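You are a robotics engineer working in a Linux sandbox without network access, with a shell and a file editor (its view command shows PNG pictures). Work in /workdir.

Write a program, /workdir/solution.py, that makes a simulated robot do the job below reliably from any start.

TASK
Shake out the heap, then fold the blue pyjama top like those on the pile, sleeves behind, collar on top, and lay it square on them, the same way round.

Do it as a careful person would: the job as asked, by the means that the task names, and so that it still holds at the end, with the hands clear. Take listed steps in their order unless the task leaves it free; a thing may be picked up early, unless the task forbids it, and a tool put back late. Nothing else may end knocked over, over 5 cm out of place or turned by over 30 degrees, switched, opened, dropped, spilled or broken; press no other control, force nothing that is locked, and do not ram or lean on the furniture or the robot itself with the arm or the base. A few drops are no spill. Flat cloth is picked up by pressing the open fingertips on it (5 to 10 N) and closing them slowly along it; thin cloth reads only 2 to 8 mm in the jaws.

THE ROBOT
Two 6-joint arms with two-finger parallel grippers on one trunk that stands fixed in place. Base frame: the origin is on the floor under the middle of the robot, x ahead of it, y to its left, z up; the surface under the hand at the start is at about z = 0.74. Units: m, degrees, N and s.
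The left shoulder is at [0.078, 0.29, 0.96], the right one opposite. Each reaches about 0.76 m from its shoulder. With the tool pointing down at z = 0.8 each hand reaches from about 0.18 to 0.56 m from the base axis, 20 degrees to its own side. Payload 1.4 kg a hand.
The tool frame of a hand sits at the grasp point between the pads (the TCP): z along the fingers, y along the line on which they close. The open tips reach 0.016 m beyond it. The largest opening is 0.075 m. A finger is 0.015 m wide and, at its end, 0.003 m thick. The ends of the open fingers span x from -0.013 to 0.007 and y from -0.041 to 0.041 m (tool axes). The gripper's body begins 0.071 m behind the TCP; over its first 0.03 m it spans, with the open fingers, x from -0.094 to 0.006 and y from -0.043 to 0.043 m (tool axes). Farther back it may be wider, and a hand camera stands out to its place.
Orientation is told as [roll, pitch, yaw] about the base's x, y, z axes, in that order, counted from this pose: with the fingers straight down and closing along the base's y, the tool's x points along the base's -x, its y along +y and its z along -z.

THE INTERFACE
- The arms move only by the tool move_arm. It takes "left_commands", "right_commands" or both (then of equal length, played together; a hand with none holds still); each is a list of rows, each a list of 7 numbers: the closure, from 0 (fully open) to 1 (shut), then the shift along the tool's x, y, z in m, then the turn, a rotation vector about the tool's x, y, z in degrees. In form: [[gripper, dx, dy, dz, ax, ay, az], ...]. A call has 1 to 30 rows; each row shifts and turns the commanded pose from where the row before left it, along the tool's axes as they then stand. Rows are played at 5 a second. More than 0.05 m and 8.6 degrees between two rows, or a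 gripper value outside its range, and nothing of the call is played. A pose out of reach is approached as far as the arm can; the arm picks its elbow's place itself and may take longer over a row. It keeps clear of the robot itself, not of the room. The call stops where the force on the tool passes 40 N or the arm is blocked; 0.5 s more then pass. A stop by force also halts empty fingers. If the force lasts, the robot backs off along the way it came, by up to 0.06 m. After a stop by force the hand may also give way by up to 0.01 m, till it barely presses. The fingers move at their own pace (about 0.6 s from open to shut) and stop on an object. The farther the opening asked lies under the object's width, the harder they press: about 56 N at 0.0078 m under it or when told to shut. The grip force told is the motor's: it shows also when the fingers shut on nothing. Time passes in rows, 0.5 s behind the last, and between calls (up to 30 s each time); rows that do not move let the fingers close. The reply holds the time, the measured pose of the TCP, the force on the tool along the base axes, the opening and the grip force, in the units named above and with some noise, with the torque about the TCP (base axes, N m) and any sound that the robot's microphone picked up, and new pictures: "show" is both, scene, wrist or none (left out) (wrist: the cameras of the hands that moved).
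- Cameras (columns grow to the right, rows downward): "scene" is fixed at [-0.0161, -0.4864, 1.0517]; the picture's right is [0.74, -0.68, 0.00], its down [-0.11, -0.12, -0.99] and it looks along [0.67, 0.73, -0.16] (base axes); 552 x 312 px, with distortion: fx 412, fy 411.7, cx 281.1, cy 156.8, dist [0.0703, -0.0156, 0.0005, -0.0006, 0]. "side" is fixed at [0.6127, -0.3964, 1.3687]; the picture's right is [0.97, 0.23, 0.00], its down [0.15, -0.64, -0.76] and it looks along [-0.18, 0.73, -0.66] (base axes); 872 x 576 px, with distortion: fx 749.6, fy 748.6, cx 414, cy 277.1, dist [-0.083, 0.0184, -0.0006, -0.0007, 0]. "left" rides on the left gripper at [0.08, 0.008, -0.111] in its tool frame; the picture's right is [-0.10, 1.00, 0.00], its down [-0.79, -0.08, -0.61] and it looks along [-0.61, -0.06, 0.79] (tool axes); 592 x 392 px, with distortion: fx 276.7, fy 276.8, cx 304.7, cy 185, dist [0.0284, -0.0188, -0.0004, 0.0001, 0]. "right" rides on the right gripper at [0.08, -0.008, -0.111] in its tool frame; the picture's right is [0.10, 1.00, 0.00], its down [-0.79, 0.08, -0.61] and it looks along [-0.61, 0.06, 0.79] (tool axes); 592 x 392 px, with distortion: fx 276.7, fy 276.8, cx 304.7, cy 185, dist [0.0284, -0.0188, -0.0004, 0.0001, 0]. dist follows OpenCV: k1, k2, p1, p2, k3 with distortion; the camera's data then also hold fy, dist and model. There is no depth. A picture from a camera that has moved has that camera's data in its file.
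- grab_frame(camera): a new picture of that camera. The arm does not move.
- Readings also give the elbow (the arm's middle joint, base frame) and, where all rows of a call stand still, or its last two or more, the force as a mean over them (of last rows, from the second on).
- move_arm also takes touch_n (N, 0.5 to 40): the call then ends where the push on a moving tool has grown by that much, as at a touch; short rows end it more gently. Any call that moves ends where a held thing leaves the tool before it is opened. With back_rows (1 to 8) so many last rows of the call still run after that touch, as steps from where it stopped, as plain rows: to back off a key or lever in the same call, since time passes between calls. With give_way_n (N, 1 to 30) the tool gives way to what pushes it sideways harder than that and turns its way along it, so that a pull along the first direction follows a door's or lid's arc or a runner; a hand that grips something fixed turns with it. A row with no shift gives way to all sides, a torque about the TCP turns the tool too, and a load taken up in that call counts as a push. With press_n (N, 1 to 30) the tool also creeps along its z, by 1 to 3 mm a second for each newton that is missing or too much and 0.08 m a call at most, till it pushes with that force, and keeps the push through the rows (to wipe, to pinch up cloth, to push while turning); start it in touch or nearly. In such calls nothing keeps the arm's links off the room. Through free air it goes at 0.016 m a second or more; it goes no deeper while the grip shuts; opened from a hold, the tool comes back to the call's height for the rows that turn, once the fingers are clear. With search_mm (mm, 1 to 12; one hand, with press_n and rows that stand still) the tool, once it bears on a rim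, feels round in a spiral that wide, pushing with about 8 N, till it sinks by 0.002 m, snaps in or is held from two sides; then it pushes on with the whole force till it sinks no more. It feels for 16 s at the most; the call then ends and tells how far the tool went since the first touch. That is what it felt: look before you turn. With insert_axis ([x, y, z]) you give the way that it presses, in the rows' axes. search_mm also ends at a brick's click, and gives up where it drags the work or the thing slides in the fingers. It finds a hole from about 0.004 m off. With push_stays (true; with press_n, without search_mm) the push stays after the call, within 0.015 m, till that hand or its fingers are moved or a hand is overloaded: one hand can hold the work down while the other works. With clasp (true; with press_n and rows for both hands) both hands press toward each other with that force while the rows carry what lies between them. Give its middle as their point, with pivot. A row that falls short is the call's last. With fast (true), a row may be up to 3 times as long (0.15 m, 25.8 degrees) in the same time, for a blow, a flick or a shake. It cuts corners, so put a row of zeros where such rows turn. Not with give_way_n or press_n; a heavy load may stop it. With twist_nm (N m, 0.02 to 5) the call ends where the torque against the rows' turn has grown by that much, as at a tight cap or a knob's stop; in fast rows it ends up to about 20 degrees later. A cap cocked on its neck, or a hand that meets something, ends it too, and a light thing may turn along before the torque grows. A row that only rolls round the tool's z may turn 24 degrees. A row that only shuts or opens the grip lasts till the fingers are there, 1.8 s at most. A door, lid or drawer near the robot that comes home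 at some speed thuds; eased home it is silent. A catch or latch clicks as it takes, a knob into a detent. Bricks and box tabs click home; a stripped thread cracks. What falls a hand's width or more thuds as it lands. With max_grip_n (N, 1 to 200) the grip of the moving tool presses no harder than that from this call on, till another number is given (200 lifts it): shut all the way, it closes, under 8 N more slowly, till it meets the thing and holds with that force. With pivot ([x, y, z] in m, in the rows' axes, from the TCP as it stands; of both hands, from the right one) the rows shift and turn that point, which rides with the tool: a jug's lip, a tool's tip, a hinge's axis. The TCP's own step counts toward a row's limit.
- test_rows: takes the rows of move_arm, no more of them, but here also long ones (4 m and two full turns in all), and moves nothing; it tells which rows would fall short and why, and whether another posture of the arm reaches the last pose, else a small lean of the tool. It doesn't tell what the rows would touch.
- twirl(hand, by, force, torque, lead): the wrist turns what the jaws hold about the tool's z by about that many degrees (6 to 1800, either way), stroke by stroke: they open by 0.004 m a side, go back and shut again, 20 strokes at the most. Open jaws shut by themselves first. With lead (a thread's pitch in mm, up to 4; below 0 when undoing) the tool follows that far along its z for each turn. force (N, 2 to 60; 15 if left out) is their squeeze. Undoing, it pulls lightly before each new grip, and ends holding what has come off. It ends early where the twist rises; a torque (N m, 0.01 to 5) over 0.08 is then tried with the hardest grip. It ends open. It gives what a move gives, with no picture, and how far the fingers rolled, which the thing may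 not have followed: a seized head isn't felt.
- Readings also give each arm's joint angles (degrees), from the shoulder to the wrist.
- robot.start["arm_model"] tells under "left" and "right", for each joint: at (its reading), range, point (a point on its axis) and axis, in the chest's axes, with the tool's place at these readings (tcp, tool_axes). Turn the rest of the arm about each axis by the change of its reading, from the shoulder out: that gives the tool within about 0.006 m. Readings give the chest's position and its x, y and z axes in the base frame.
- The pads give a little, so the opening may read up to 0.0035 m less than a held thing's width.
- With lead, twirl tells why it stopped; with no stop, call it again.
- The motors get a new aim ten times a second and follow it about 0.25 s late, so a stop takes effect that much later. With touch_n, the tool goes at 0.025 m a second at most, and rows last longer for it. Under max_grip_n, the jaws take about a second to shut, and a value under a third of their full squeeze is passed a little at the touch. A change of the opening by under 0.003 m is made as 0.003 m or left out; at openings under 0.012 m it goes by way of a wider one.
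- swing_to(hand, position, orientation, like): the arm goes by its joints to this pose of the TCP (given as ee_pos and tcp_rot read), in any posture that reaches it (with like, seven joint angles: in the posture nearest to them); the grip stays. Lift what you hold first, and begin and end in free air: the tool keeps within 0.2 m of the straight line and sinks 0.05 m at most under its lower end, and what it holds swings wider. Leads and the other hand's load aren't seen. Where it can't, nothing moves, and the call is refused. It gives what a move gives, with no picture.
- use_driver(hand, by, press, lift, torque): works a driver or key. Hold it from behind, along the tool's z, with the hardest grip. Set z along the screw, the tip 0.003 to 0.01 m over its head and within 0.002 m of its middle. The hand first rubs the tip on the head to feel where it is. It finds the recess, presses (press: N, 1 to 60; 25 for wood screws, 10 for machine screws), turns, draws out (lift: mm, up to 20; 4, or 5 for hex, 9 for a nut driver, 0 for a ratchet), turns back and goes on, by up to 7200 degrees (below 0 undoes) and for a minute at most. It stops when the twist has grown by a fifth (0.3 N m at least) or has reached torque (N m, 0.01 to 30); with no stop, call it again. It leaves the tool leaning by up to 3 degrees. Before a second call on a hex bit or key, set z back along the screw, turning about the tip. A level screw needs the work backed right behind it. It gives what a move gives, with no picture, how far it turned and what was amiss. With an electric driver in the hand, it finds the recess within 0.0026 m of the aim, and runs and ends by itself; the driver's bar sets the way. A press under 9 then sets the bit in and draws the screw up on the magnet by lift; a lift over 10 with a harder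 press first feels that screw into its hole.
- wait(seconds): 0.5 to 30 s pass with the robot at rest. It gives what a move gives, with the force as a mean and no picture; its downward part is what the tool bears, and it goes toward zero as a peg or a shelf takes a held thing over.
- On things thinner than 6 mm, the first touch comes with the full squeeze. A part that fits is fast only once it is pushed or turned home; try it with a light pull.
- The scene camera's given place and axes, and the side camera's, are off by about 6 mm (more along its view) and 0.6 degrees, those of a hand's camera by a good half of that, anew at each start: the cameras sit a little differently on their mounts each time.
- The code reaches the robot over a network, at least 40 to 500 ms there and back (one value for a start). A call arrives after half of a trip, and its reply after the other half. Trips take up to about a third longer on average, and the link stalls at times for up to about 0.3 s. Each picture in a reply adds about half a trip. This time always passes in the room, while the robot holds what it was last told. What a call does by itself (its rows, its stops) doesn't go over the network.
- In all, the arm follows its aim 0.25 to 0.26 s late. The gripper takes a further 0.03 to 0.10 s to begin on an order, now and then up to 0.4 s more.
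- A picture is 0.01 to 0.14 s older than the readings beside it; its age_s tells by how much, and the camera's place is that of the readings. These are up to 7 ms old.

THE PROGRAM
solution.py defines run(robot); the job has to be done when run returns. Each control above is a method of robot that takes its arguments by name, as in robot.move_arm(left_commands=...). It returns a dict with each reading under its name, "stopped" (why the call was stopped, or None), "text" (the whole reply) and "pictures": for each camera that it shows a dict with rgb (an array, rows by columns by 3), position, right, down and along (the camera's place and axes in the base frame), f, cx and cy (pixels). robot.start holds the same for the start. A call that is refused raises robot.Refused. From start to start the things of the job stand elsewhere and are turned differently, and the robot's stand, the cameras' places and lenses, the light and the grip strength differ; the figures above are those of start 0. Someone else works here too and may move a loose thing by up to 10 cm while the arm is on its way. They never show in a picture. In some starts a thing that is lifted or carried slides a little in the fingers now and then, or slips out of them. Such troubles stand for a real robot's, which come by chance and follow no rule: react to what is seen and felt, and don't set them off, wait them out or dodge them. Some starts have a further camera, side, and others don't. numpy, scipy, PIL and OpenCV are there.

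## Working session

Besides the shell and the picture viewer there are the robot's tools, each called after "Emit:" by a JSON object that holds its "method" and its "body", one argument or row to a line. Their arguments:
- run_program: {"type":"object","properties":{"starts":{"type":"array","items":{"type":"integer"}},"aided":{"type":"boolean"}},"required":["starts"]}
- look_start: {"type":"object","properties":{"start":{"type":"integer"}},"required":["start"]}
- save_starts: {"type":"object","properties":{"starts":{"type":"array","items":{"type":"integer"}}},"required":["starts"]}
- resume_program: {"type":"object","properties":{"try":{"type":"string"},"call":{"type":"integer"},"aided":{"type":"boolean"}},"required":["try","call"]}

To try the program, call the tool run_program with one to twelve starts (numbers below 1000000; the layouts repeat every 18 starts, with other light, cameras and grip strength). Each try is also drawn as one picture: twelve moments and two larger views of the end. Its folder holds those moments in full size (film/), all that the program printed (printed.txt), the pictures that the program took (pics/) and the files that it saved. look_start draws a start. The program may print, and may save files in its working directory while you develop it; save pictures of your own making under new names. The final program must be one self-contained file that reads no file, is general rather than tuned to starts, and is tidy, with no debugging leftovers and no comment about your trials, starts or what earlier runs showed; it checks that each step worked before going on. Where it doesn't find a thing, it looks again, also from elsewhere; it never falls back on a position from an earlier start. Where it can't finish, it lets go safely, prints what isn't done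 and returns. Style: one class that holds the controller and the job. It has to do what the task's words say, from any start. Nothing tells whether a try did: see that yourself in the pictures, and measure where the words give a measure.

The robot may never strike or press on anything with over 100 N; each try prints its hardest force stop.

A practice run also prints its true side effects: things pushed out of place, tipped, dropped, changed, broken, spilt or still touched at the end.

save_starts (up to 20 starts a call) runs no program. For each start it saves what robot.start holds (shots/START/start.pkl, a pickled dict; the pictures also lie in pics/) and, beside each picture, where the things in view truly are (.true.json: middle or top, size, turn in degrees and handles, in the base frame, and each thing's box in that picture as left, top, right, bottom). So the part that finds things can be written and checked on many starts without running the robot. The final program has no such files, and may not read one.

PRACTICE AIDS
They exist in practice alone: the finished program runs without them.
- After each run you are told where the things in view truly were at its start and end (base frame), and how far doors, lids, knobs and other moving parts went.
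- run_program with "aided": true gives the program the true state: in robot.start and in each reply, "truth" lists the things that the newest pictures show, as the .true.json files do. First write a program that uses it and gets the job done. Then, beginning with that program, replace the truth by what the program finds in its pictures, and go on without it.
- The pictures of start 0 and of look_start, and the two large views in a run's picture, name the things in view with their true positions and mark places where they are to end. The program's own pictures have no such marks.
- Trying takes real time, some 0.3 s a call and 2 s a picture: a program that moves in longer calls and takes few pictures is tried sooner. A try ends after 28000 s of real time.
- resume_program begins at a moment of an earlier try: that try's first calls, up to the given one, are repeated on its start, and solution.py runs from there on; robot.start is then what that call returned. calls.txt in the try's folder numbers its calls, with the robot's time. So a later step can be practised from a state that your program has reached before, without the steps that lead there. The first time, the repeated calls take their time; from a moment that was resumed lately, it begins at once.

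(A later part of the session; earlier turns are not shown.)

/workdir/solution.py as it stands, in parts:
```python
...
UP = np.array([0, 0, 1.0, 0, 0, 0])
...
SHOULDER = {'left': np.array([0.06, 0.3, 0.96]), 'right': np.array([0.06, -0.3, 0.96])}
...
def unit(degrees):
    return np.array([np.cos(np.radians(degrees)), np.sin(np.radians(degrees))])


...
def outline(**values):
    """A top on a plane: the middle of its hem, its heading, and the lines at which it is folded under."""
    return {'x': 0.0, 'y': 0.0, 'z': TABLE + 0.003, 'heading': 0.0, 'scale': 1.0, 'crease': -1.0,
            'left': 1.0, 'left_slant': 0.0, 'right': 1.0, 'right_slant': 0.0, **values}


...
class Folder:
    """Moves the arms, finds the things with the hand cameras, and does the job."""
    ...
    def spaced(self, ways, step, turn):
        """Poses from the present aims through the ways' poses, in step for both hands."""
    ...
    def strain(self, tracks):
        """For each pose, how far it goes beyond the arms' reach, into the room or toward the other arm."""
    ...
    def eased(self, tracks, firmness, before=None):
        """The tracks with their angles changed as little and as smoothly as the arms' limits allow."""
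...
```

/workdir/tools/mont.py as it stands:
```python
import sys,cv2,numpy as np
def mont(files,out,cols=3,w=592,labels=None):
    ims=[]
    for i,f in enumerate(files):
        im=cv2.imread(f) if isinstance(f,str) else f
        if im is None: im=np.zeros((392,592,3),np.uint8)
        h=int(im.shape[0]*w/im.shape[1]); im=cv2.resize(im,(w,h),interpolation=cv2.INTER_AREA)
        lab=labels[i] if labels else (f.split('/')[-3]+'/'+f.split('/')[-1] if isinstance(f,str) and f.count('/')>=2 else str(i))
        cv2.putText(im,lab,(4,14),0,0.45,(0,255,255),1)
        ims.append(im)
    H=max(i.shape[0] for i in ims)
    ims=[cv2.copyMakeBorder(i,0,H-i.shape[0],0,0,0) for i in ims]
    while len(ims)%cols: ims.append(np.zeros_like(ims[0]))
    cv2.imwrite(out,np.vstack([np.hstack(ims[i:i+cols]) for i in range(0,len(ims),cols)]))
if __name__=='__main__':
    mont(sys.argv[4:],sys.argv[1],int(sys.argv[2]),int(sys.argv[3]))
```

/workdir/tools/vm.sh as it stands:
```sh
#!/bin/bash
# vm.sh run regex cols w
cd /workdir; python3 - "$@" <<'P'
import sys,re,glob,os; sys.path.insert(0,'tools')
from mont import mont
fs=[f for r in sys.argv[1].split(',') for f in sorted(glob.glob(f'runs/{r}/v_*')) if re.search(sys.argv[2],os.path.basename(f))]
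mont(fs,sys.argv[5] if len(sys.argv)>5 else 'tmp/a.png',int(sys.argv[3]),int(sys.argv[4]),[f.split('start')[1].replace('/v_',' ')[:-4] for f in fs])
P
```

View /workdir/start0/pics/000_side.png

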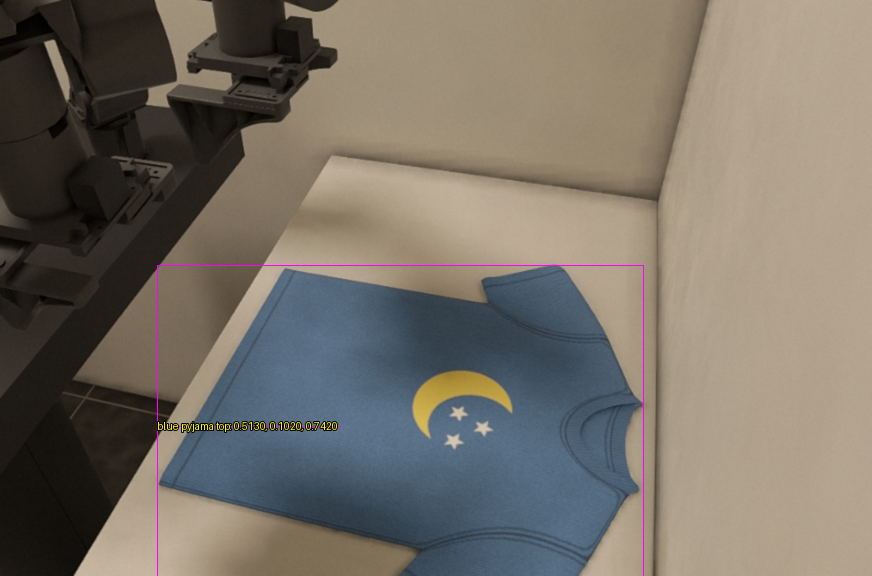

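View /workdir/tmp/a.png

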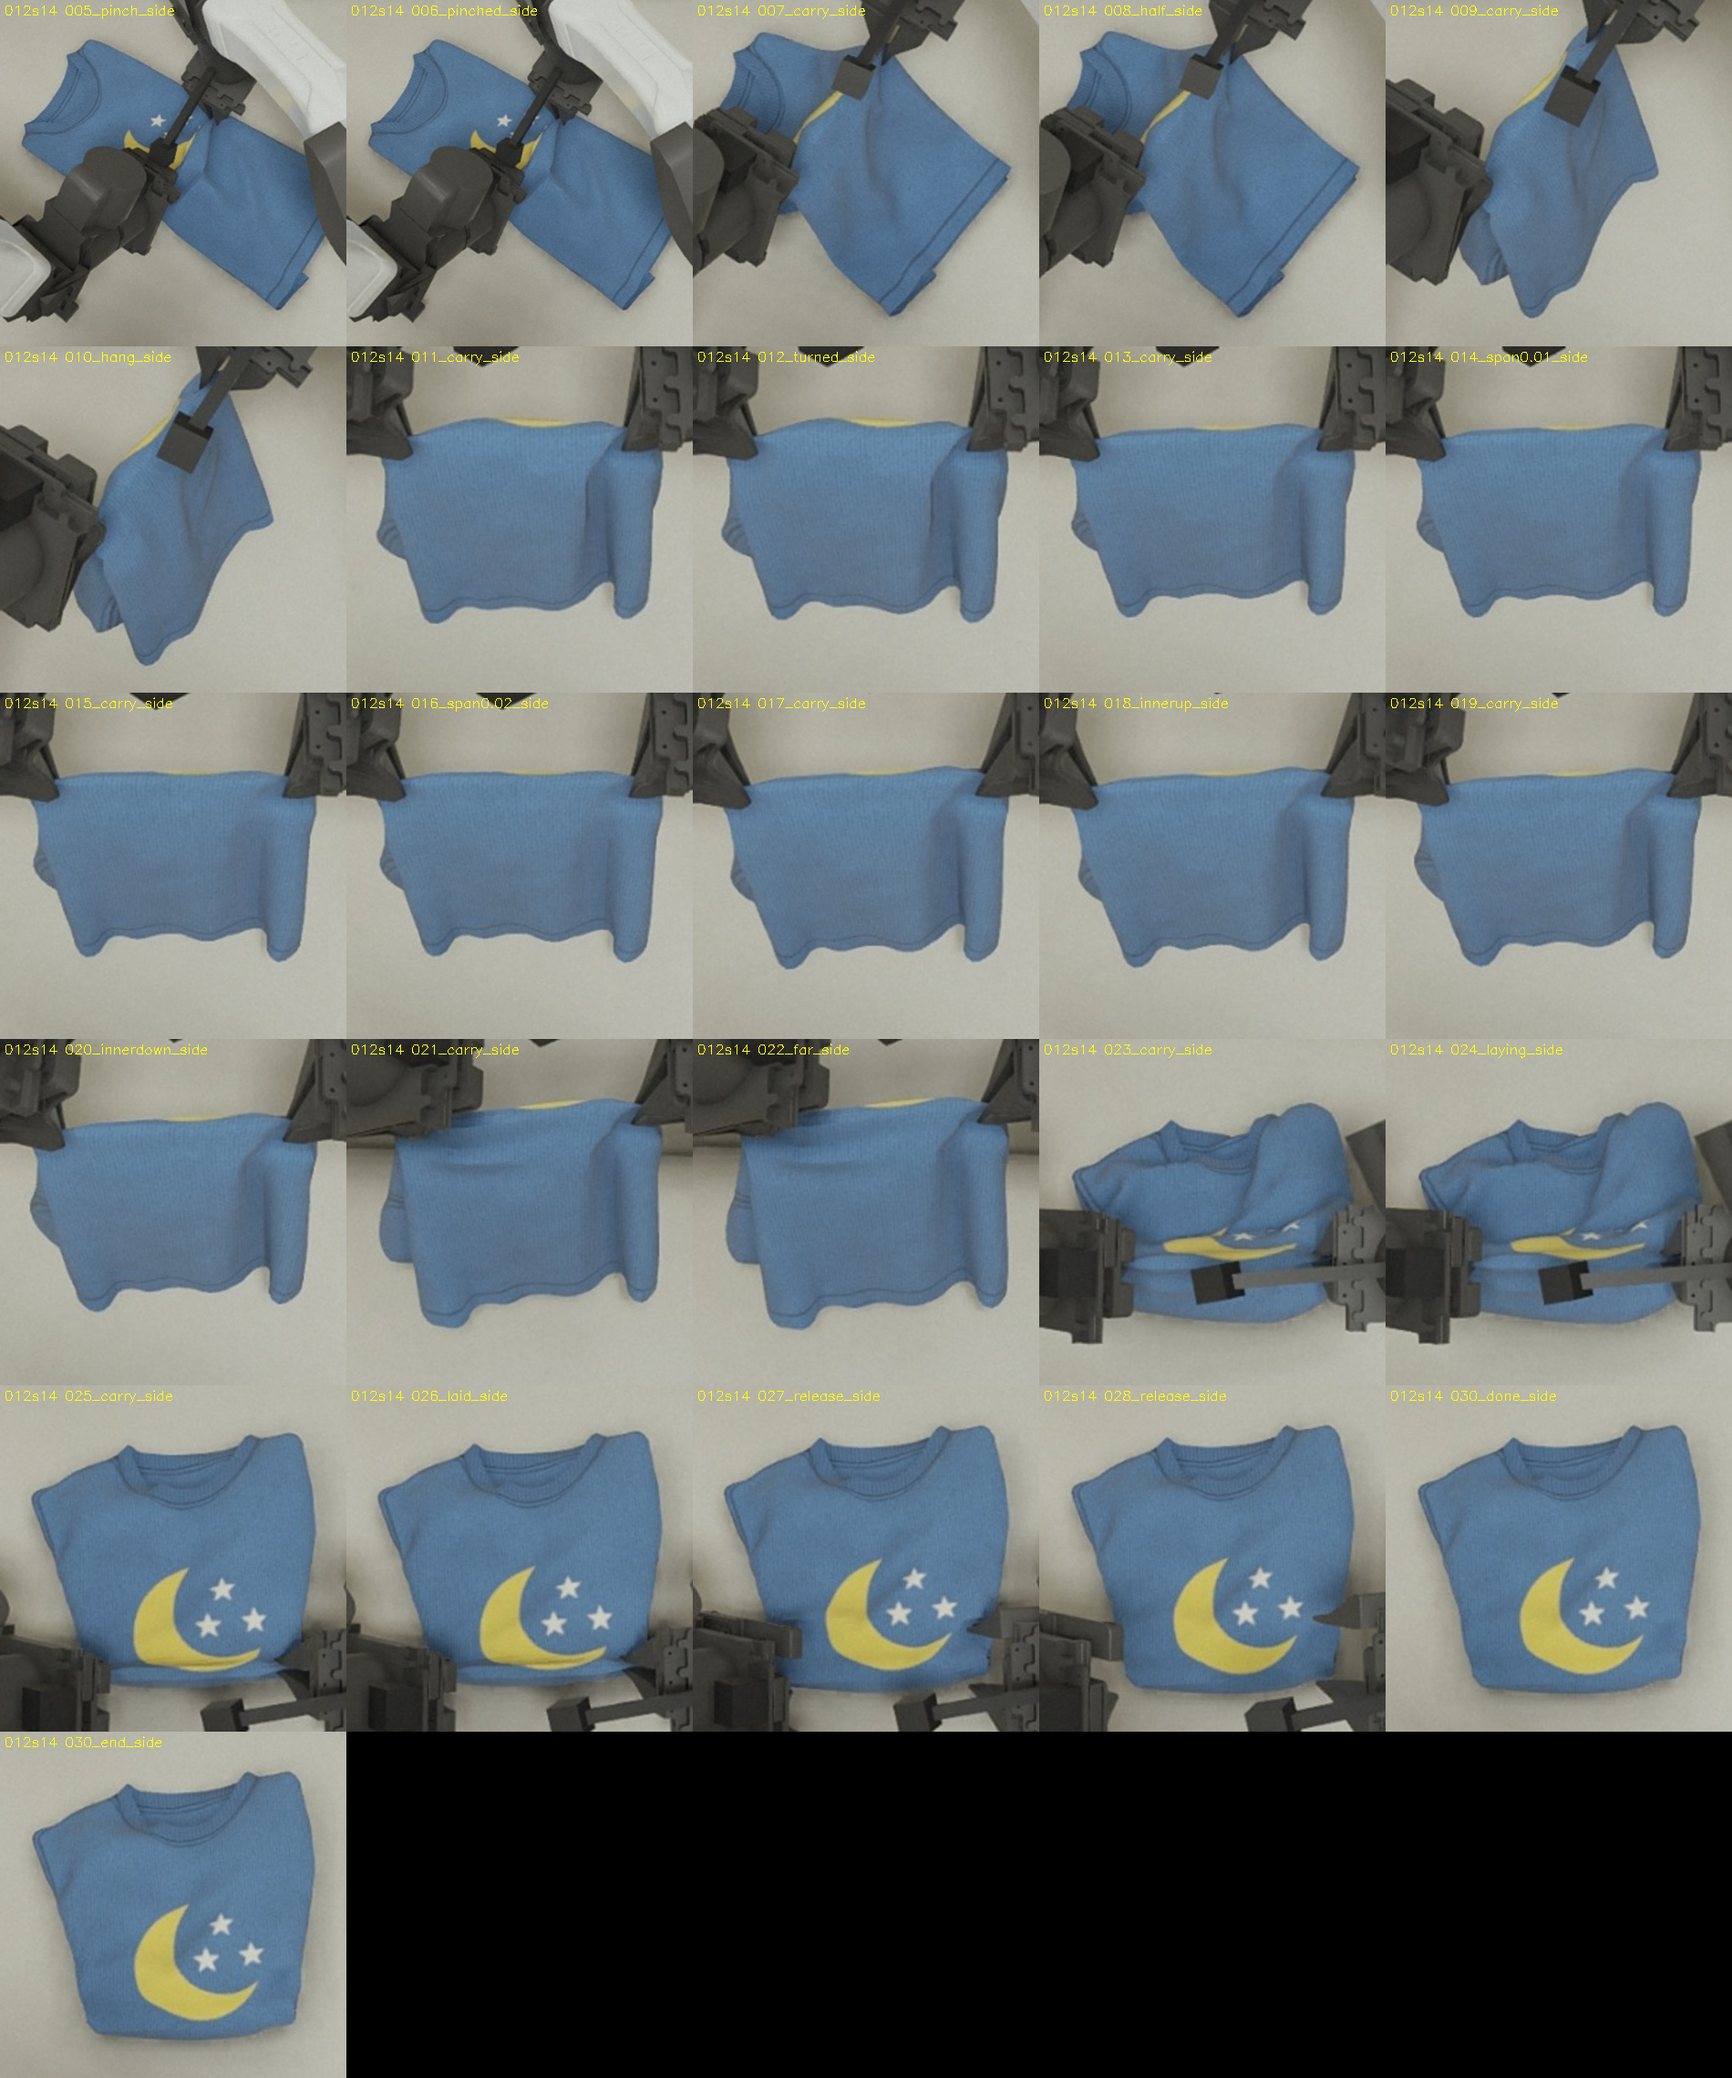

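```bash
cd /workdir; cat tools/piles.py | head -30; cat tmp/f.py; cat > tmp/lay.py <<'P'
import sys,json,glob,numpy as np
sys.path.insert(0,'/workdir')
import solution as S
for n in range(18):
    th={}
    for f in glob.glob(f'/workdir/shots/{n if n else 18}/pics/*.true.json'):
        for t in json.load(open(f))['things']: th[t['name']]=t
    T=th['blue pyjama top']; G=th.get('folded green pyjama top')
    if G is None: print(n,'no green'); continue
    a=G['yaw']+90; c=np.array(G['centre'][:2]); P=lambda u,v:c+u*S.unit(a)+v*S.unit(a+90)
    d=lambda p:np.linalg.norm(p-S.SHOULDER['left'][:2])
    print(n,'blue',np.round(T['centre'][:2],3),'pile',c.round(3),'h%.0f'%a,'farleft %.2f nearright %.2f'%(d(P(.115,.089)),d(P(-.093,-.089))),P(-.093,-.089).round(2),'walls %.2f %.2f'%(T['centre'][0]+.232,T['centre'][1]-.69))
P
python3 tmp/lay.py
```

```text
import sys; sys.path.insert(0,'tools')
from reach import *
for n in range(18):
    T,room=layout(n); c,a=room['pile']; o,u,v=shirt_frame(T)
    B=np.array([0.06,0.3]); U=unit(a);V=unit(a+90)
    d=lambda i,j: np.linalg.norm(c+i*0.11*U+j*0.085*V-B)
    print(n,'shirt',np.round(T['centre'][:2],3),'wall %.3f'%room['wall'],'pile',c,'a %.0f'%a,'NL %.2f FL %.2f NR %.2f'%(d(-1,1),d(1,1),d(-1,-1)),'rightwall gap %.2f'%(c[1]-room['right']),'wall gap %.2f'%(room['wall']-c[0]))
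import sys; sys.path.insert(0,'/workdir')
import numpy as np, solution as S
from solution import *
np.set_printoptions(precision=3,suppress=True,linewidth=200)
F=Folder.__new__(Folder); F.wall=0.66; F.left_wall=0.39; F.right_wall=-0.7; F.pile=None
F.aim={'left':np.array([.3,.3,1,0,0,0.]),'right':np.array([.3,-.3,1,0,0,0.])}
for M in ((0.40,0.04),(0.42,0.0),(0.42,0.07),(0.46,0.04)):
  for th in (30,45,58,70,90):
    out=f'M{M} th{th}:'
    for half in (0.045,):
      for flip in (0,180):
        n=unit(th+90); tl,tr=[g.ravel() for g in np.meshgrid(np.arange(10,47,2),np.arange(-44,47,2))]
        L=np.c_[np.tile(np.r_[M+half*n,0.743,th-90],(len(tl),1)),tl,0*tl]; R=np.c_[np.tile(np.r_[M-half*n,0.743,th-90+flip],(len(tl),1)),tr,0*tl]
        c=sum((F.strain({'left':L+h*UP,'right':R+h*UP})**2).sum(-1) for h in (0,0.04)); k=c.argmin(); ok=c<20
        out+=f'  flip{flip}: cost {c[k]:.0f} tl {tl[k]} tr {tr[k]} n_ok {ok.sum()}'
    print(out)
0 blue [0.513 0.102] pile [ 0.441 -0.406] h7 farleft 0.77 nearright 0.86 [ 0.36 -0.51] walls 0.74 -0.59
1 blue [ 0.414 -0.014] pile [ 0.366 -0.41 ] h-21 farleft 0.80 nearright 0.78 [ 0.25 -0.46] walls 0.65 -0.70
2 blue [0.463 0.007] pile [ 0.511 -0.429] h8 farleft 0.83 nearright 0.91 [ 0.43 -0.53] walls 0.70 -0.68
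3 blue [0.418 0.044] pile [ 0.365 -0.395] h-7 farleft 0.76 nearright 0.80 [ 0.26 -0.47] walls 0.65 -0.65
4 blue [ 0.451 -0.032] pile [ 0.454 -0.495] h-20 farleft 0.92 nearright 0.89 [ 0.34 -0.55] walls 0.68 -0.72
5 blue [ 0.447 -0.032] pile [ 0.446 -0.448] h4 farleft 0.82 nearright 0.89 [ 0.36 -0.54] walls 0.68 -0.72
6 blue [0.409 0.086] pile [ 0.333 -0.392] h4 farleft 0.71 nearright 0.81 [ 0.25 -0.49] walls 0.64 -0.60
7 blue [0.419 0.032] pile [ 0.349 -0.405] h9 farleft 0.71 nearright 0.83 [ 0.27 -0.51] walls 0.65 -0.66
8 blue [0.46  0.018] pile [ 0.364 -0.424] h8 farleft 0.74 nearright 0.86 [ 0.28 -0.53] walls 0.69 -0.67
9 blue [0.499 0.022] pile [ 0.49  -0.398] h3 farleft 0.81 nearright 0.86 [ 0.4  -0.49] walls 0.73 -0.67
10 blue [0.446 0.027] pile [ 0.413 -0.403] h-2 farleft 0.78 nearright 0.83 [ 0.32 -0.49] walls 0.68 -0.66
11 blue [0.506 0.033] pile [ 0.513 -0.405] h-10 farleft 0.86 nearright 0.85 [ 0.41 -0.48] walls 0.74 -0.66
12 blue [0.411 0.009] pile [ 0.338 -0.496] h-10 farleft 0.83 nearright 0.88 [ 0.23 -0.57] walls 0.64 -0.68
13 blue [0.474 0.042] pile [ 0.461 -0.388] h20 farleft 0.74 nearright 0.87 [ 0.4 -0.5] walls 0.71 -0.65
14 blue [ 0.469 -0.07 ] pile [ 0.458 -0.477] h-20 farleft 0.91 nearright 0.87 [ 0.34 -0.53] walls 0.70 -0.76
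15 blue [0.463 0.074] pile [ 0.474 -0.341] h1 farleft 0.76 nearright 0.80 [ 0.38 -0.43] walls 0.70 -0.62
16 blue [ 0.403 -0.03 ] pile [ 0.337 -0.51 ] h-12 farleft 0.85 nearright 0.89 [ 0.23 -0.58] walls 0.64 -0.72
17 blue [0.45  0.125] pile [ 0.417 -0.326] h-33 farleft 0.79 nearright 0.69 [ 0.29 -0.35] walls 0.68 -0.56
```

```bash
cd /workdir; cat > tmp/f2.py <<'P'
import sys; sys.path.insert(0,'/workdir')
import numpy as np, solution as S
from solution import *
np.set_printoptions(precision=3,suppress=True,linewidth=200)
F=Folder.__new__(Folder); F.wall=0.68; F.left_wall=0.39; F.right_wall=-0.7; F.pile=None
F.aim={'left':np.array([.3,.3,1,0,0,0.]),'right':np.array([.3,-.3,1,0,0,0.])}
tl,tr=[g.ravel() for g in np.meshgrid(np.arange(-44,47,2),np.arange(-44,47,2))]
def best(pl,pr,yl,yr):
    L=np.c_[np.tile(np.r_[pl,0.743,yl],(len(tl),1)),tl,0*tl]; R=np.c_[np.tile(np.r_[pr,0.743,yr],(len(tl),1)),tr,0*tl]
    c=sum((F.strain({'left':L+h*UP,'right':R+h*UP})**2).sum(-1) for h in (0,0.04)); k=(c+0.01*(tl**2+tr**2)).argmin()
    return f'c{c[k]:4.0f} ({tl[k]:3d},{tr[k]:3d}) n{(c<20).sum():4d}'
print('pinch1')
for x,y in ((0.40,-0.03),(0.41,0.086),(0.45,0.125),(0.513,0.102),(0.469,-0.07),(0.506,0.033)):
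    F.wall=x+0.232
    for v in (0.14,):
        print(x,y,*[f'| yaw {yl},{yr} '+best([x-.008,y+v],[x-.008,y-v],yl,yr) for yl,yr in ((-90,-90),(-90,90),(90,-90))])
print('pinch2')
F.wall=0.66
for C in ((0.37,-0.02),(0.40,-0.02),(0.40,0.02),(0.43,-0.02),(0.46,-0.02),(0.37,0.02)):
  for th in (-30,-45,-60,-75,-90):
    P=lambda u,v:np.array(C)+(u-0.333)*unit(th)+v*unit(th+90)
    print(C,th,P(0.24,0.089),P(0.40,0.089),*[f'| flip{f} '+best(P(0.24,0.089),P(0.40,0.089),th,th+f) for f in (0,180)])
P
python3 tmp/f2.py
```

```text
pinch1
0.4 -0.03 | yaw -90,-90 c   0 (  0,  0) n1019 | yaw -90,90 c   0 (  0,  0) n1340 | yaw 90,-90 c   0 (  0,  0) n 559
0.41 0.086 | yaw -90,-90 c   0 (  0,-20) n 324 | yaw -90,90 c   0 (  0,  0) n 929 | yaw 90,-90 c   0 (  0,-20) n 260
0.45 0.125 | yaw -90,-90 c  21 (  0,-36) n   0 | yaw -90,90 c   0 (  0,  0) n 485 | yaw 90,-90 c  21 (  0,-36) n   0
0.513 0.102 | yaw -90,-90 c   0 (  0, -8) n 416 | yaw -90,90 c   0 (  0,  8) n 565 | yaw 90,-90 c   0 (  0, -8) n 448
0.469 -0.07 | yaw -90,-90 c   0 (  0,  0) n1085 | yaw -90,90 c   0 (  0,  0) n1176 | yaw 90,-90 c   0 ( -4,  0) n 630
0.506 0.033 | yaw -90,-90 c   0 (  0,  0) n 928 | yaw -90,90 c   0 (  0,  0) n1064 | yaw 90,-90 c   0 (  0,  0) n 814
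pinch2
(0.37, -0.02) -30 [0.334 0.104] [0.473 0.024] | flip0 c   0 ( 42, 10) n  23 | flip180 c   0 ( 32,  8) n  64
(0.37, -0.02) -45 [0.367 0.109] [ 0.48  -0.004] | flip0 c   0 ( 34,  0) n  62 | flip180 c   0 ( 22, 20) n 121
(0.37, -0.02) -60 [0.401 0.105] [ 0.481 -0.034] | flip0 c   0 ( 14,-14) n 408 | flip180 c   0 ( 22, 20) n 410
(0.37, -0.02) -75 [0.432 0.093] [ 0.473 -0.062] | flip0 c   0 ( 14,-14) n 408 | flip180 c   0 ( 22, 20) n 410
(0.37, -0.02) -90 [0.459 0.073] [ 0.459 -0.087] | flip0 c   0 ( 14,-14) n 376 | flip180 c   0 ( 22, 20) n 410
(0.4, -0.02) -30 [0.364 0.104] [0.503 0.024] | flip0 c   0 ( 44, 24) n   4 | flip180 c   1 ( 42, -6) n  15
(0.4, -0.02) -45 [0.397 0.109] [ 0.51  -0.004] | flip0 c  85 ( 46, 26) n   0 | flip180 c   6 ( 44,-14) n   4
(0.4, -0.02) -60 [0.431 0.105] [ 0.511 -0.034] | flip0 c   1 ( 34,  0) n  62 | flip180 c   0 ( 26, 16) n 115
(0.4, -0.02) -75 [0.462 0.093] [ 0.503 -0.062] | flip0 c   0 ( 14,-14) n 407 | flip180 c   0 ( 20, 22) n 401
(0.4, -0.02) -90 [0.489 0.073] [ 0.489 -0.087] | flip0 c   0 ( 14,-14) n 385 | flip180 c   0 ( 22, 20) n 399
(0.4, 0.02) -30 [0.364 0.144] [0.503 0.064] | flip0 c1802 ( 46, 44) n   0 | flip180 c2626 ( 46,-20) n   0
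(0.4, 0.02) -45 [0.397 0.149] [0.51  0.036] | flip0 c11731 ( 46, 30) n   0 | flip180 c11854 ( 44,-14) n   0
(0.4, 0.02) -60 [0.431 0.145] [0.511 0.006] | flip0 c4367 ( 32, -2) n   0 | flip180 c4303 ( 20, 22) n   0
(0.4, 0.02) -75 [0.462 0.133] [ 0.503 -0.022] | flip0 c   0 ( 14,-14) n 389 | flip180 c   0 ( 22, 20) n 355
(0.4, 0.02) -90 [0.489 0.113] [ 0.489 -0.047] | flip0 c   0 ( 14,-14) n 346 | flip180 c   0 ( 22, 20) n 390
(0.43, -0.02) -30 [0.394 0.104] [0.533 0.024] | flip0 c 793 ( 46, 36) n   0 | flip180 c 347 ( 46,-18) n   0
(0.43, -0.02) -45 [0.427 0.109] [ 0.54  -0.004] | flip0 c5639 ( 46, 42) n   0 | flip180 c6091 ( 46,-18) n   0
(0.43, -0.02) -60 [0.461 0.105] [ 0.541 -0.034] | flip0 c8312 ( 44, 12) n   0 | flip180 c8332 ( 34,  6) n   0
(0.43, -0.02) -75 [0.492 0.093] [ 0.533 -0.062] | flip0 c   0 ( 14,-14) n 373 | flip180 c   0 ( 22, 20) n 313
(0.43, -0.02) -90 [0.519 0.073] [ 0.519 -0.087] | flip0 c   0 ( 14,-14) n 363 | flip180 c   0 ( 22, 20) n 357
(0.46, -0.02) -30 [0.424 0.104] [0.563 0.024] | flip0 c2729 ( 46, 46) n   0 | flip180 c6391 ( 46,-24) n   0
(0.46, -0.02) -45 [0.457 0.109] [ 0.57  -0.004] | flip0 c22469 ( 46, 46) n   0 | flip180 c26286 ( 46,-22) n   0
(0.46, -0.02) -60 [0.491 0.105] [ 0.571 -0.034] | flip0 c36975 ( 44, 18) n   0 | flip180 c37064 ( 38,  2) n   0
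(0.46, -0.02) -75 [0.522 0.093] [ 0.563 -0.062] | flip0 c5605 ( 10,-18) n   0 | flip180 c5061 (  4, 38) n   0
(0.46, -0.02) -90 [0.549 0.073] [ 0.549 -0.087] | flip0 c   0 ( 18,-12) n 275 | flip180 c   0 ( 22, 20) n 230
(0.37, 0.02) -30 [0.334 0.144] [0.473 0.064] | flip0 c 150 ( 46, 28) n   0 | flip180 c   2 ( 44,-12) n   4
(0.37, 0.02) -45 [0.367 0.149] [0.48  0.036] | flip0 c 827 ( 46, 26) n   0 | flip180 c 847 ( 44, -8) n   0
(0.37, 0.02) -60 [0.401 0.145] [0.481 0.006] | flip0 c   0 ( 14,-14) n 342 | flip180 c   0 ( 22, 20) n 385
(0.37, 0.02) -75 [0.432 0.133] [ 0.473 -0.022] | flip0 c   0 ( 14,-14) n 404 | flip180 c   0 ( 22, 20) n 401
(0.37, 0.02) -90 [0.459 0.113] [ 0.459 -0.047] | flip0 c   0 ( 14,-14) n 311 | flip180 c   0 ( 22, 20) n 406
```

```bash
cd /workdir; cat > tmp/f3.py <<'P'
import sys; sys.path.insert(0,'/workdir')
import numpy as np, solution as S
from solution import *
np.set_printoptions(precision=2,suppress=True,linewidth=200)
F=Folder.__new__(Folder); F.wall=0.70; F.left_wall=0.39; F.right_wall=-0.7
def test(C,h):
    C=np.array(C); o=C-0.3415*unit(h); F.pile=outline(x=o[0],y=o[1],heading=h,z=0.782,crease=0.233,left=.089,right=.089)
    keys=[(0.13,0.36),(0.13,0.33),(-0.04,0.215),(-0.089,0.175),(0.046,0.03),(0.074,0.022)]
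    ways={}
    for hand,u,t,l in (('left',-0.093,14,-35),('right',0.065,-14,-20)):
        ways[hand]=np.array([[*(C+u*unit(h)+v*unit(h+90)),0.782+z,h,t,l] for v,z in keys])
    F.aim={k:w[0] for k,w in ways.items()}
    tr=F.spaced(ways,0.04,8); n=len(tr['left'])
    e=F.eased(tr,np.tile((0.3,0.15,0.05),(n,1))); st=F.strain(e)
    k=np.argmin((e['left'][:,:2]-C)@unit(h+90))
    d=np.linalg.norm(ways['left'][3,:2]-SHOULDER['left'][:2])
    return f'{C} h{h:4d} d{d:.2f} strain {st.max():4.0f}@{np.unravel_index(st.argmax(),st.shape)[1]:2d} far L{(e["left"][k,3:]-[h,0,0]).round()} R{(e["right"][k,3:]-[h,0,0]).round()} end L{(e["left"][-1,3:]-[h,0,0]).round()} R{(e["right"][-1,3:]-[h,0,0]).round()} start L{(e["left"][0,3:]-[h,0,0]).round()}'
for h in (15,0,-20,-40):
  for C in ((0.36,-0.26),(0.36,-0.32),(0.36,-0.38),(0.43,-0.26),(0.43,-0.32),(0.43,-0.38),(0.5,-0.26),(0.5,-0.32)):
    print(test(C,h))
P
python3 tmp/f3.py
```

```text
[ 0.36 -0.26] h  15 d0.71 strain    6@15 far L[ -7.  -3. -75.] R[-1.  6.  2.] end L[  1.   3. -43.] R[  0. -19.  -2.] start L[  3.  23. -48.]
[ 0.36 -0.32] h  15 d0.77 strain    8@24 far L[  8.  16. -70.] R[  9.  21. -19.] end L[  3.   6. -36.] R[ -2. -24.  -7.] start L[  2.  18. -54.]
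[ 0.36 -0.38] h  15 d0.82 strain   92@ 0 far L[ -1.  16. -90.] R[  4.  -6. -41.] end L[  6.  -2. -43.] R[ -4. -25. -11.] start L[ -1.  10. -64.]
[ 0.43 -0.26] h  15 d0.74 strain    5@24 far L[ -1.  17. -61.] R[ 1. 17. -4.] end L[  0.  15. -52.] R[ 0. -9. -5.] start L[  3.  22. -53.]
[ 0.43 -0.32] h  15 d0.79 strain    8@24 far L[  1.  16. -89.] R[  1.   5. -15.] end L[ -0.  13. -69.] R[  1. -12. -21.] start L[  0.  17. -63.]
[ 0.43 -0.38] h  15 d0.85 strain  155@ 0 far L[-10.  30. -90.] R[-18.   7. -42.] end L[ -8.  22. -52.] R[ -5. -13. -31.] start L[ 15.  33. -61.]
[ 0.5  -0.26] h  15 d0.77 strain    7@24 far L[ -1.  27. -68.] R[  2.  18. -18.] end L[  1.  25. -72.] R[  4.   5. -25.] start L[  1.  20. -51.]
[ 0.5  -0.32] h  15 d0.82 strain   81@ 0 far L[  4.  23. -90.] R[-58.  47. -36.] end L[ -1.  43. -55.] R[ -6.   5. -36.] start L[ 32.  41. -70.]
[ 0.36 -0.26] h   0 d0.68 strain    5@15 far L[ -4.   4. -56.] R[-3.  6. 37.] end L[ -0.   6. -43.] R[  0. -14.   8.] start L[  0.  14. -41.]
[ 0.36 -0.32] h   0 d0.74 strain    5@15 far L[ -6.   0. -79.] R[-1.  5.  9.] end L[ -2.   1. -52.] R[  0. -15.  -4.] start L[  3.  21. -48.]
[ 0.36 -0.38] h   0 d0.80 strain   15@ 0 far L[  5.  22. -90.] R[  2.  11. -22.] end L[  2.   5. -37.] R[  0. -21.  -2.] start L[  3.  21. -58.]
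[ 0.43 -0.26] h   0 d0.71 strain    5@40 far L[ -2.  12. -57.] R[-2. 10. 19.] end L[  0.  13. -42.] R[-1. -9.  9.] start L[  3.  21. -45.]
[ 0.43 -0.32] h   0 d0.76 strain    5@40 far L[ -1.  16. -73.] R[ 0. 12.  0.] end L[  0.  15. -46.] R[ 0. -9.  0.] start L[  3.  23. -48.]
[ 0.43 -0.38] h   0 d0.82 strain   74@ 0 far L[  6.  27. -90.] R[-11.   9. -40.] end L[ -2.   3. -43.] R[ 3. -8. 10.] start L[ -9.  31. -52.]
[ 0.5  -0.26] h   0 d0.74 strain    5@40 far L[  1.  23. -60.] R[-5. 20. 36.] end L[  1.  20. -30.] R[-1.  5. 23.] start L[  1.  19. -47.]
[ 0.5  -0.32] h   0 d0.79 strain    5@40 far L[  4.  29. -86.] R[  2.  19. -12.] end L[ -0.  18. -71.] R[  4.   9. -19.] start L[  3.  22. -53.]
[ 0.36 -0.26] h -20 d0.64 strain    3@15 far L[ -0.  15. -42.] R[-2. -2. 51.] end L[  0.  14. -38.] R[  0. -14.  17.] start L[  1.  18. -41.]
[ 0.36 -0.32] h -20 d0.70 strain    4@15 far L[ -0.  15. -58.] R[-2.  2. 39.] end L[  0.  14. -50.] R[  0. -14.   6.] start L[  2.  20. -47.]
[ 0.36 -0.38] h -20 d0.75 strain   14@15 far L[-15.  39. -73.] R[-1. 25. -2.] end L[  1.  20. -23.] R[  0. -17. -10.] start L[  3.  23. -53.]
[ 0.43 -0.26] h -20 d0.66 strain    4@12 far L[  1.  24. -42.] R[-2. -1. 31.] end L[  0.  25. -24.] R[ -0. -10.  11.] start L[  3.  24. -45.]
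[ 0.43 -0.32] h -20 d0.72 strain    5@12 far L[  0.  18. -66.] R[-0.  5.  8.] end L[ -0.  14. -56.] R[-1. -6.  1.] start L[  4.  24. -53.]
[ 0.43 -0.38] h -20 d0.77 strain    4@12 far L[  4.  27. -89.] R[  1.  10. -12.] end L[ -1.  12. -54.] R[-1. -5. -2.] start L[  5.  25. -61.]
[ 0.5  -0.26] h -20 d0.69 strain   36@15 far L[  4.  56. -26.] R[ 6. 11. 20.] end L[-1. 30.  3.] R[-33. -16.  22.] start L[ 13.  37. -41.]
[ 0.5  -0.32] h -20 d0.75 strain    9@40 far L[ -1.  52. -50.] R[-0. 16. -2.] end L[-1. 47. -9.] R[-2. 10.  4.] start L[  6.  40. -49.]
[ 0.36 -0.26] h -40 d0.59 strain    3@15 far L[ -0.  17. -55.] R[  0. -10.  63.] end L[  0.  13. -46.] R[ -0. -15.  26.] start L[  6.  29. -48.]
[ 0.36 -0.32] h -40 d0.65 strain    4@15 far L[  1.  24. -46.] R[ 0. -8.  9.] end L[ -0.  19. -21.] R[ -1. -17.  -6.] start L[  7.  32. -52.]
[ 0.36 -0.38] h -40 d0.71 strain    3@15 far L[  1.  22. -73.] R[-0. -4. 22.] end L[  0.  15. -57.] R[ -0. -15.  -5.] start L[  9.  34. -60.]
[ 0.43 -0.26] h -40 d0.62 strain    4@12 far L[ -0.  18. -55.] R[  1. -10.  22.] end L[  0.  13. -48.] R[-1. -7.  1.] start L[  9.  36. -52.]
[ 0.43 -0.32] h -40 d0.67 strain    4@12 far L[  0.  21. -70.] R[ 0. -5. 21.] end L[  1.  18. -58.] R[-1. -6.  1.] start L[ 10.  37. -59.]
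[ 0.43 -0.38] h -40 d0.73 strain    4@12 far L[  3.  44. -54.] R[ 0.  2. 11.] end L[  0.  37. -18.] R[-0. -4.  2.] start L[ 12.  41. -63.]
[ 0.5  -0.26] h -40 d0.65 strain    4@12 far L[  1.  23. -66.] R[-3. -7. 26.] end L[  3.  24. -42.] R[-1.  3. 13.] start L[ 13.  41. -61.]
[ 0.5  -0.32] h -40 d0.70 strain    4@12 far L[  5.  26. -78.] R[-4. -3. 28.] end L[  2.  33. -36.] R[-1.  5. 13.] start L[ 16.  38. -71.]
```

```bash
cd /workdir; grep -h -A1 "SEE green" runs/010_start*/log.txt | cut -c1-260; ls runs/010_start14 | grep look; bash tools/vm.sh 010_start14,010_start17,010_start21 '003_look' 2 592; python3 - <<'P'
import json,glob
for n in range(1,19):
    th={}
    for f in glob.glob(f'/workdir/shots/{n}/pics/*.true.json'):
        for t in json.load(open(f))['things']: th[t['name']]=t
    print(n,[(k[7:10],v['centre'],v['yaw']) for k,v in th.items() if 'folded' in k])
print(th['folded green pyjama top'])
P
```

```text
  SEE green x=0.149 y=-0.515 z=0.778 heading=21.699 scale=0.988 crease=0.233 left=0.089 right=0.089 agrees=0.980 sticks_out=0.004 mid [ 0.463 -0.39 ]
  TRUE centre=[0.461, -0.388, 0.771] yaw=-70.0  neck seen [ 0.548 -0.356]
--
  SEE green x=0.151 y=-0.504 z=0.781 heading=20.953 scale=0.972 crease=0.233 left=0.089 right=0.089 agrees=0.994 sticks_out=0.005 mid [ 0.461 -0.385]
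  TRUE centre=[0.461, -0.388, 0.771] yaw=-70.0  neck seen [ 0.545 -0.353]
--
  SEE green x=0.139 y=-0.361 z=0.784 heading=-21.181 scale=0.983 crease=0.233 left=0.089 right=0.089 agrees=0.973 sticks_out=0.003 mid [ 0.452 -0.483]
  TRUE centre=[0.458, -0.477, 0.771] yaw=-110.0  neck seen [ 0.537 -0.515]
--
  SEE green x=0.140 y=-0.374 z=0.781 heading=-19.485 scale=0.982 crease=0.233 left=0.089 right=0.089 seen=0.931 agrees=0.987 sticks_out=0.004 mid [ 0.456 -0.486]
  TRUE centre=[0.458, -0.477, 0.771] yaw=-110.0  neck seen [ 0.542 -0.516]
--
  SEE green x=0.132 y=-0.352 z=0.772 heading=2.479 scale=1.000 crease=0.233 left=0.089 right=0.089 seen=0.931 agrees=0.995 sticks_out=0.004 mid [ 0.473 -0.338]
  TRUE centre=[0.474, -0.341, 0.771] yaw=-89.0  neck seen [ 0.566 -0.334]
--
  SEE green x=0.135 y=-0.359 z=0.768 heading=3.136 scale=1.007 crease=0.233 left=0.089 right=0.089 seen=0.961 sticks_out=0.004 mid [ 0.478 -0.34 ]
  TRUE centre=[0.474, -0.341, 0.771] yaw=-89.0  neck seen [ 0.571 -0.335]
--
  SEE green x=0.133 y=-0.164 z=0.770 heading=-34.993 scale=1.060 crease=0.233 left=0.089 right=0.089 seen=0.858 agrees=0.848 sticks_out=0.014 mid [ 0.429 -0.372]
  TRUE centre=[0.417, -0.326, 0.771] yaw=-123.0  neck seen [ 0.509 -0.428]
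--
  SEE green x=0.119 y=-0.178 z=0.749 heading=-32.833 scale=1.090 crease=0.233 left=0.089 right=0.089 seen=0.922 agrees=0.902 sticks_out=0.014 mid [ 0.432 -0.38 ]
  TRUE centre=[0.417, -0.326, 0.771] yaw=-123.0  neck seen [ 0.517 -0.435]
--
  SEE green x=0.031 y=-0.363 z=0.773 heading=-6.063 scale=1.011 crease=0.233 left=0.089 right=0.089 seen=0.936 agrees=0.990 sticks_out=0.004 mid [ 0.375 -0.4  ]
  TRUE centre=[0.365, -0.395, 0.771] yaw=-97.0  neck seen [ 0.468 -0.41 ]
--
  SEE green x=0.032 y=-0.351 z=0.779 heading=-7.659 scale=1.006 crease=0.233 left=0.089 right=0.089 seen=0.931 agrees=0.939 sticks_out=0.005 mid [ 0.373 -0.397]
  TRUE centre=[0.365, -0.395, 0.771] yaw=-97.0  neck seen [ 0.465 -0.409]
--
  SEE green x=-0.004 y=-0.408 z=0.786 heading=5.711 scale=0.966 crease=0.233 left=0.089 right=0.089 agrees=0.991 sticks_out=0.004 mid [ 0.324 -0.376]
  TRUE centre=[0.333, -0.392, 0.771] yaw=-86.0  neck seen [ 0.413 -0.367]
--
  SEE green x=-0.002 y=-0.399 z=0.788 heading=5.097 scale=0.945 crease=0.233 left=0.089 right=0.089 agrees=0.994 sticks_out=0.006 mid [ 0.319 -0.371]
  TRUE centre=[0.333, -0.392, 0.771] yaw=-86.0  neck seen [ 0.406 -0.363]
--
  SEE green x=0.033 y=-0.458 z=0.788 heading=10.123 scale=0.964 crease=0.233 left=0.089 right=0.089 seen=0.936 agrees=0.992 sticks_out=0.004 mid [ 0.357 -0.4  ]
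  TRUE centre=[0.349, -0.405, 0.771] yaw=-81.0  neck seen [ 0.445 -0.385]
--
  SEE green x=0.033 y=-0.444 z=0.796 heading=9.070 scale=0.948 crease=0.233 left=0.089 right=0.089 agrees=0.959 sticks_out=0.005 mid [ 0.353 -0.393]
  TRUE centre=[0.349, -0.405, 0.771] yaw=-81.0  neck seen [ 0.439 -0.379]
--
  SEE green x=0.024 y=-0.458 z=0.786 heading=10.104 scale=0.974 crease=0.233 left=0.089 right=0.089 seen=0.936 agrees=0.990 sticks_out=0.004 mid [ 0.352 -0.399]
  TRUE centre=[0.349, -0.405, 0.771] yaw=-81.0  neck seen [ 0.441 -0.384]
--
  SEE green x=0.023 y=-0.445 z=0.793 heading=9.146 scale=0.959 crease=0.233 left=0.089 right=0.089 agrees=0.962 sticks_out=0.005 mid [ 0.347 -0.393]
  TRUE centre=[0.349, -0.405, 0.771] yaw=-81.0  neck seen [ 0.434 -0.379]
v_001_look_left.jpg
v_001_look_right.jpg
v_002_look_left.jpg
v_002_look_right.jpg
v_003_look_left.jpg
v_003_look_right.jpg
v_004_look_left.jpg
v_004_look_right.jpg
v_006_look_right.jpg
v_014_look_left.jpg
v_030_look_left.jpg
v_030_look_right.jpg
v_031_look_left.jpg
v_031_look_right.jpg
1 [('gre', [0.366, -0.41, 0.771], -111.0), ('red', [0.364, -0.403, 0.75], -114.0)]
2 [('gre', [0.511, -0.429, 0.771], -82.0), ('red', [0.511, -0.42, 0.75], -84.0)]
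3 [('gre', [0.365, -0.395, 0.771], -97.0), ('red', [0.363, -0.398, 0.75], -100.0)]
4 [('gre', [0.454, -0.495, 0.771], -110.0), ('red', [0.452, -0.489, 0.75], -112.0)]
5 [('gre', [0.446, -0.448, 0.771], -86.0), ('red', [0.446, -0.443, 0.75], -89.0)]
6 [('gre', [0.333, -0.392, 0.771], -86.0), ('red', [0.333, -0.386, 0.75], -89.0)]
7 [('gre', [0.349, -0.405, 0.771], -81.0), ('red', [0.349, -0.396, 0.75], -84.0)]
8 [('gre', [0.364, -0.424, 0.771], -82.0), ('red', [0.364, -0.416, 0.75], -84.0)]
9 [('gre', [0.49, -0.398, 0.771], -87.0), ('red', [0.489, -0.394, 0.75], -90.0)]
10 [('gre', [0.413, -0.403, 0.771], -92.0), ('red', [0.411, -0.402, 0.75], -94.0)]
11 [('gre', [0.513, -0.405, 0.771], -100.0), ('red', [0.511, -0.405, 0.75], -103.0)]
12 [('gre', [0.338, -0.496, 0.771], -100.0), ('red', [0.337, -0.497, 0.75], -102.0)]
13 [('gre', [0.461, -0.388, 0.771], -70.0), ('red', [0.458, -0.383, 0.75], -73.0)]
14 [('gre', [0.458, -0.477, 0.771], -110.0), ('red', [0.457, -0.47, 0.75], -113.0)]
15 [('gre', [0.474, -0.341, 0.771], -89.0), ('red', [0.473, -0.338, 0.75], -92.0)]
16 [('gre', [0.337, -0.51, 0.771], -102.0), ('red', [0.335, -0.51, 0.75], -104.0)]
17 [('gre', [0.417, -0.326, 0.771], -123.0), ('red', [0.415, -0.318, 0.75], -125.0)]
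18 [('gre', [0.441, -0.406, 0.771], -83.0), ('red', [0.441, -0.399, 0.75], -86.0)]
{'name': 'folded green pyjama top', 'centre': [0.441, -0.406, 0.771], 'size': [0.189, 0.229, 0.021], 'yaw': -83.0, 'tilt': 0, 'foot_top_z': [0.761, 0.782], 'box': [-15, 170, 62, 256]}
```

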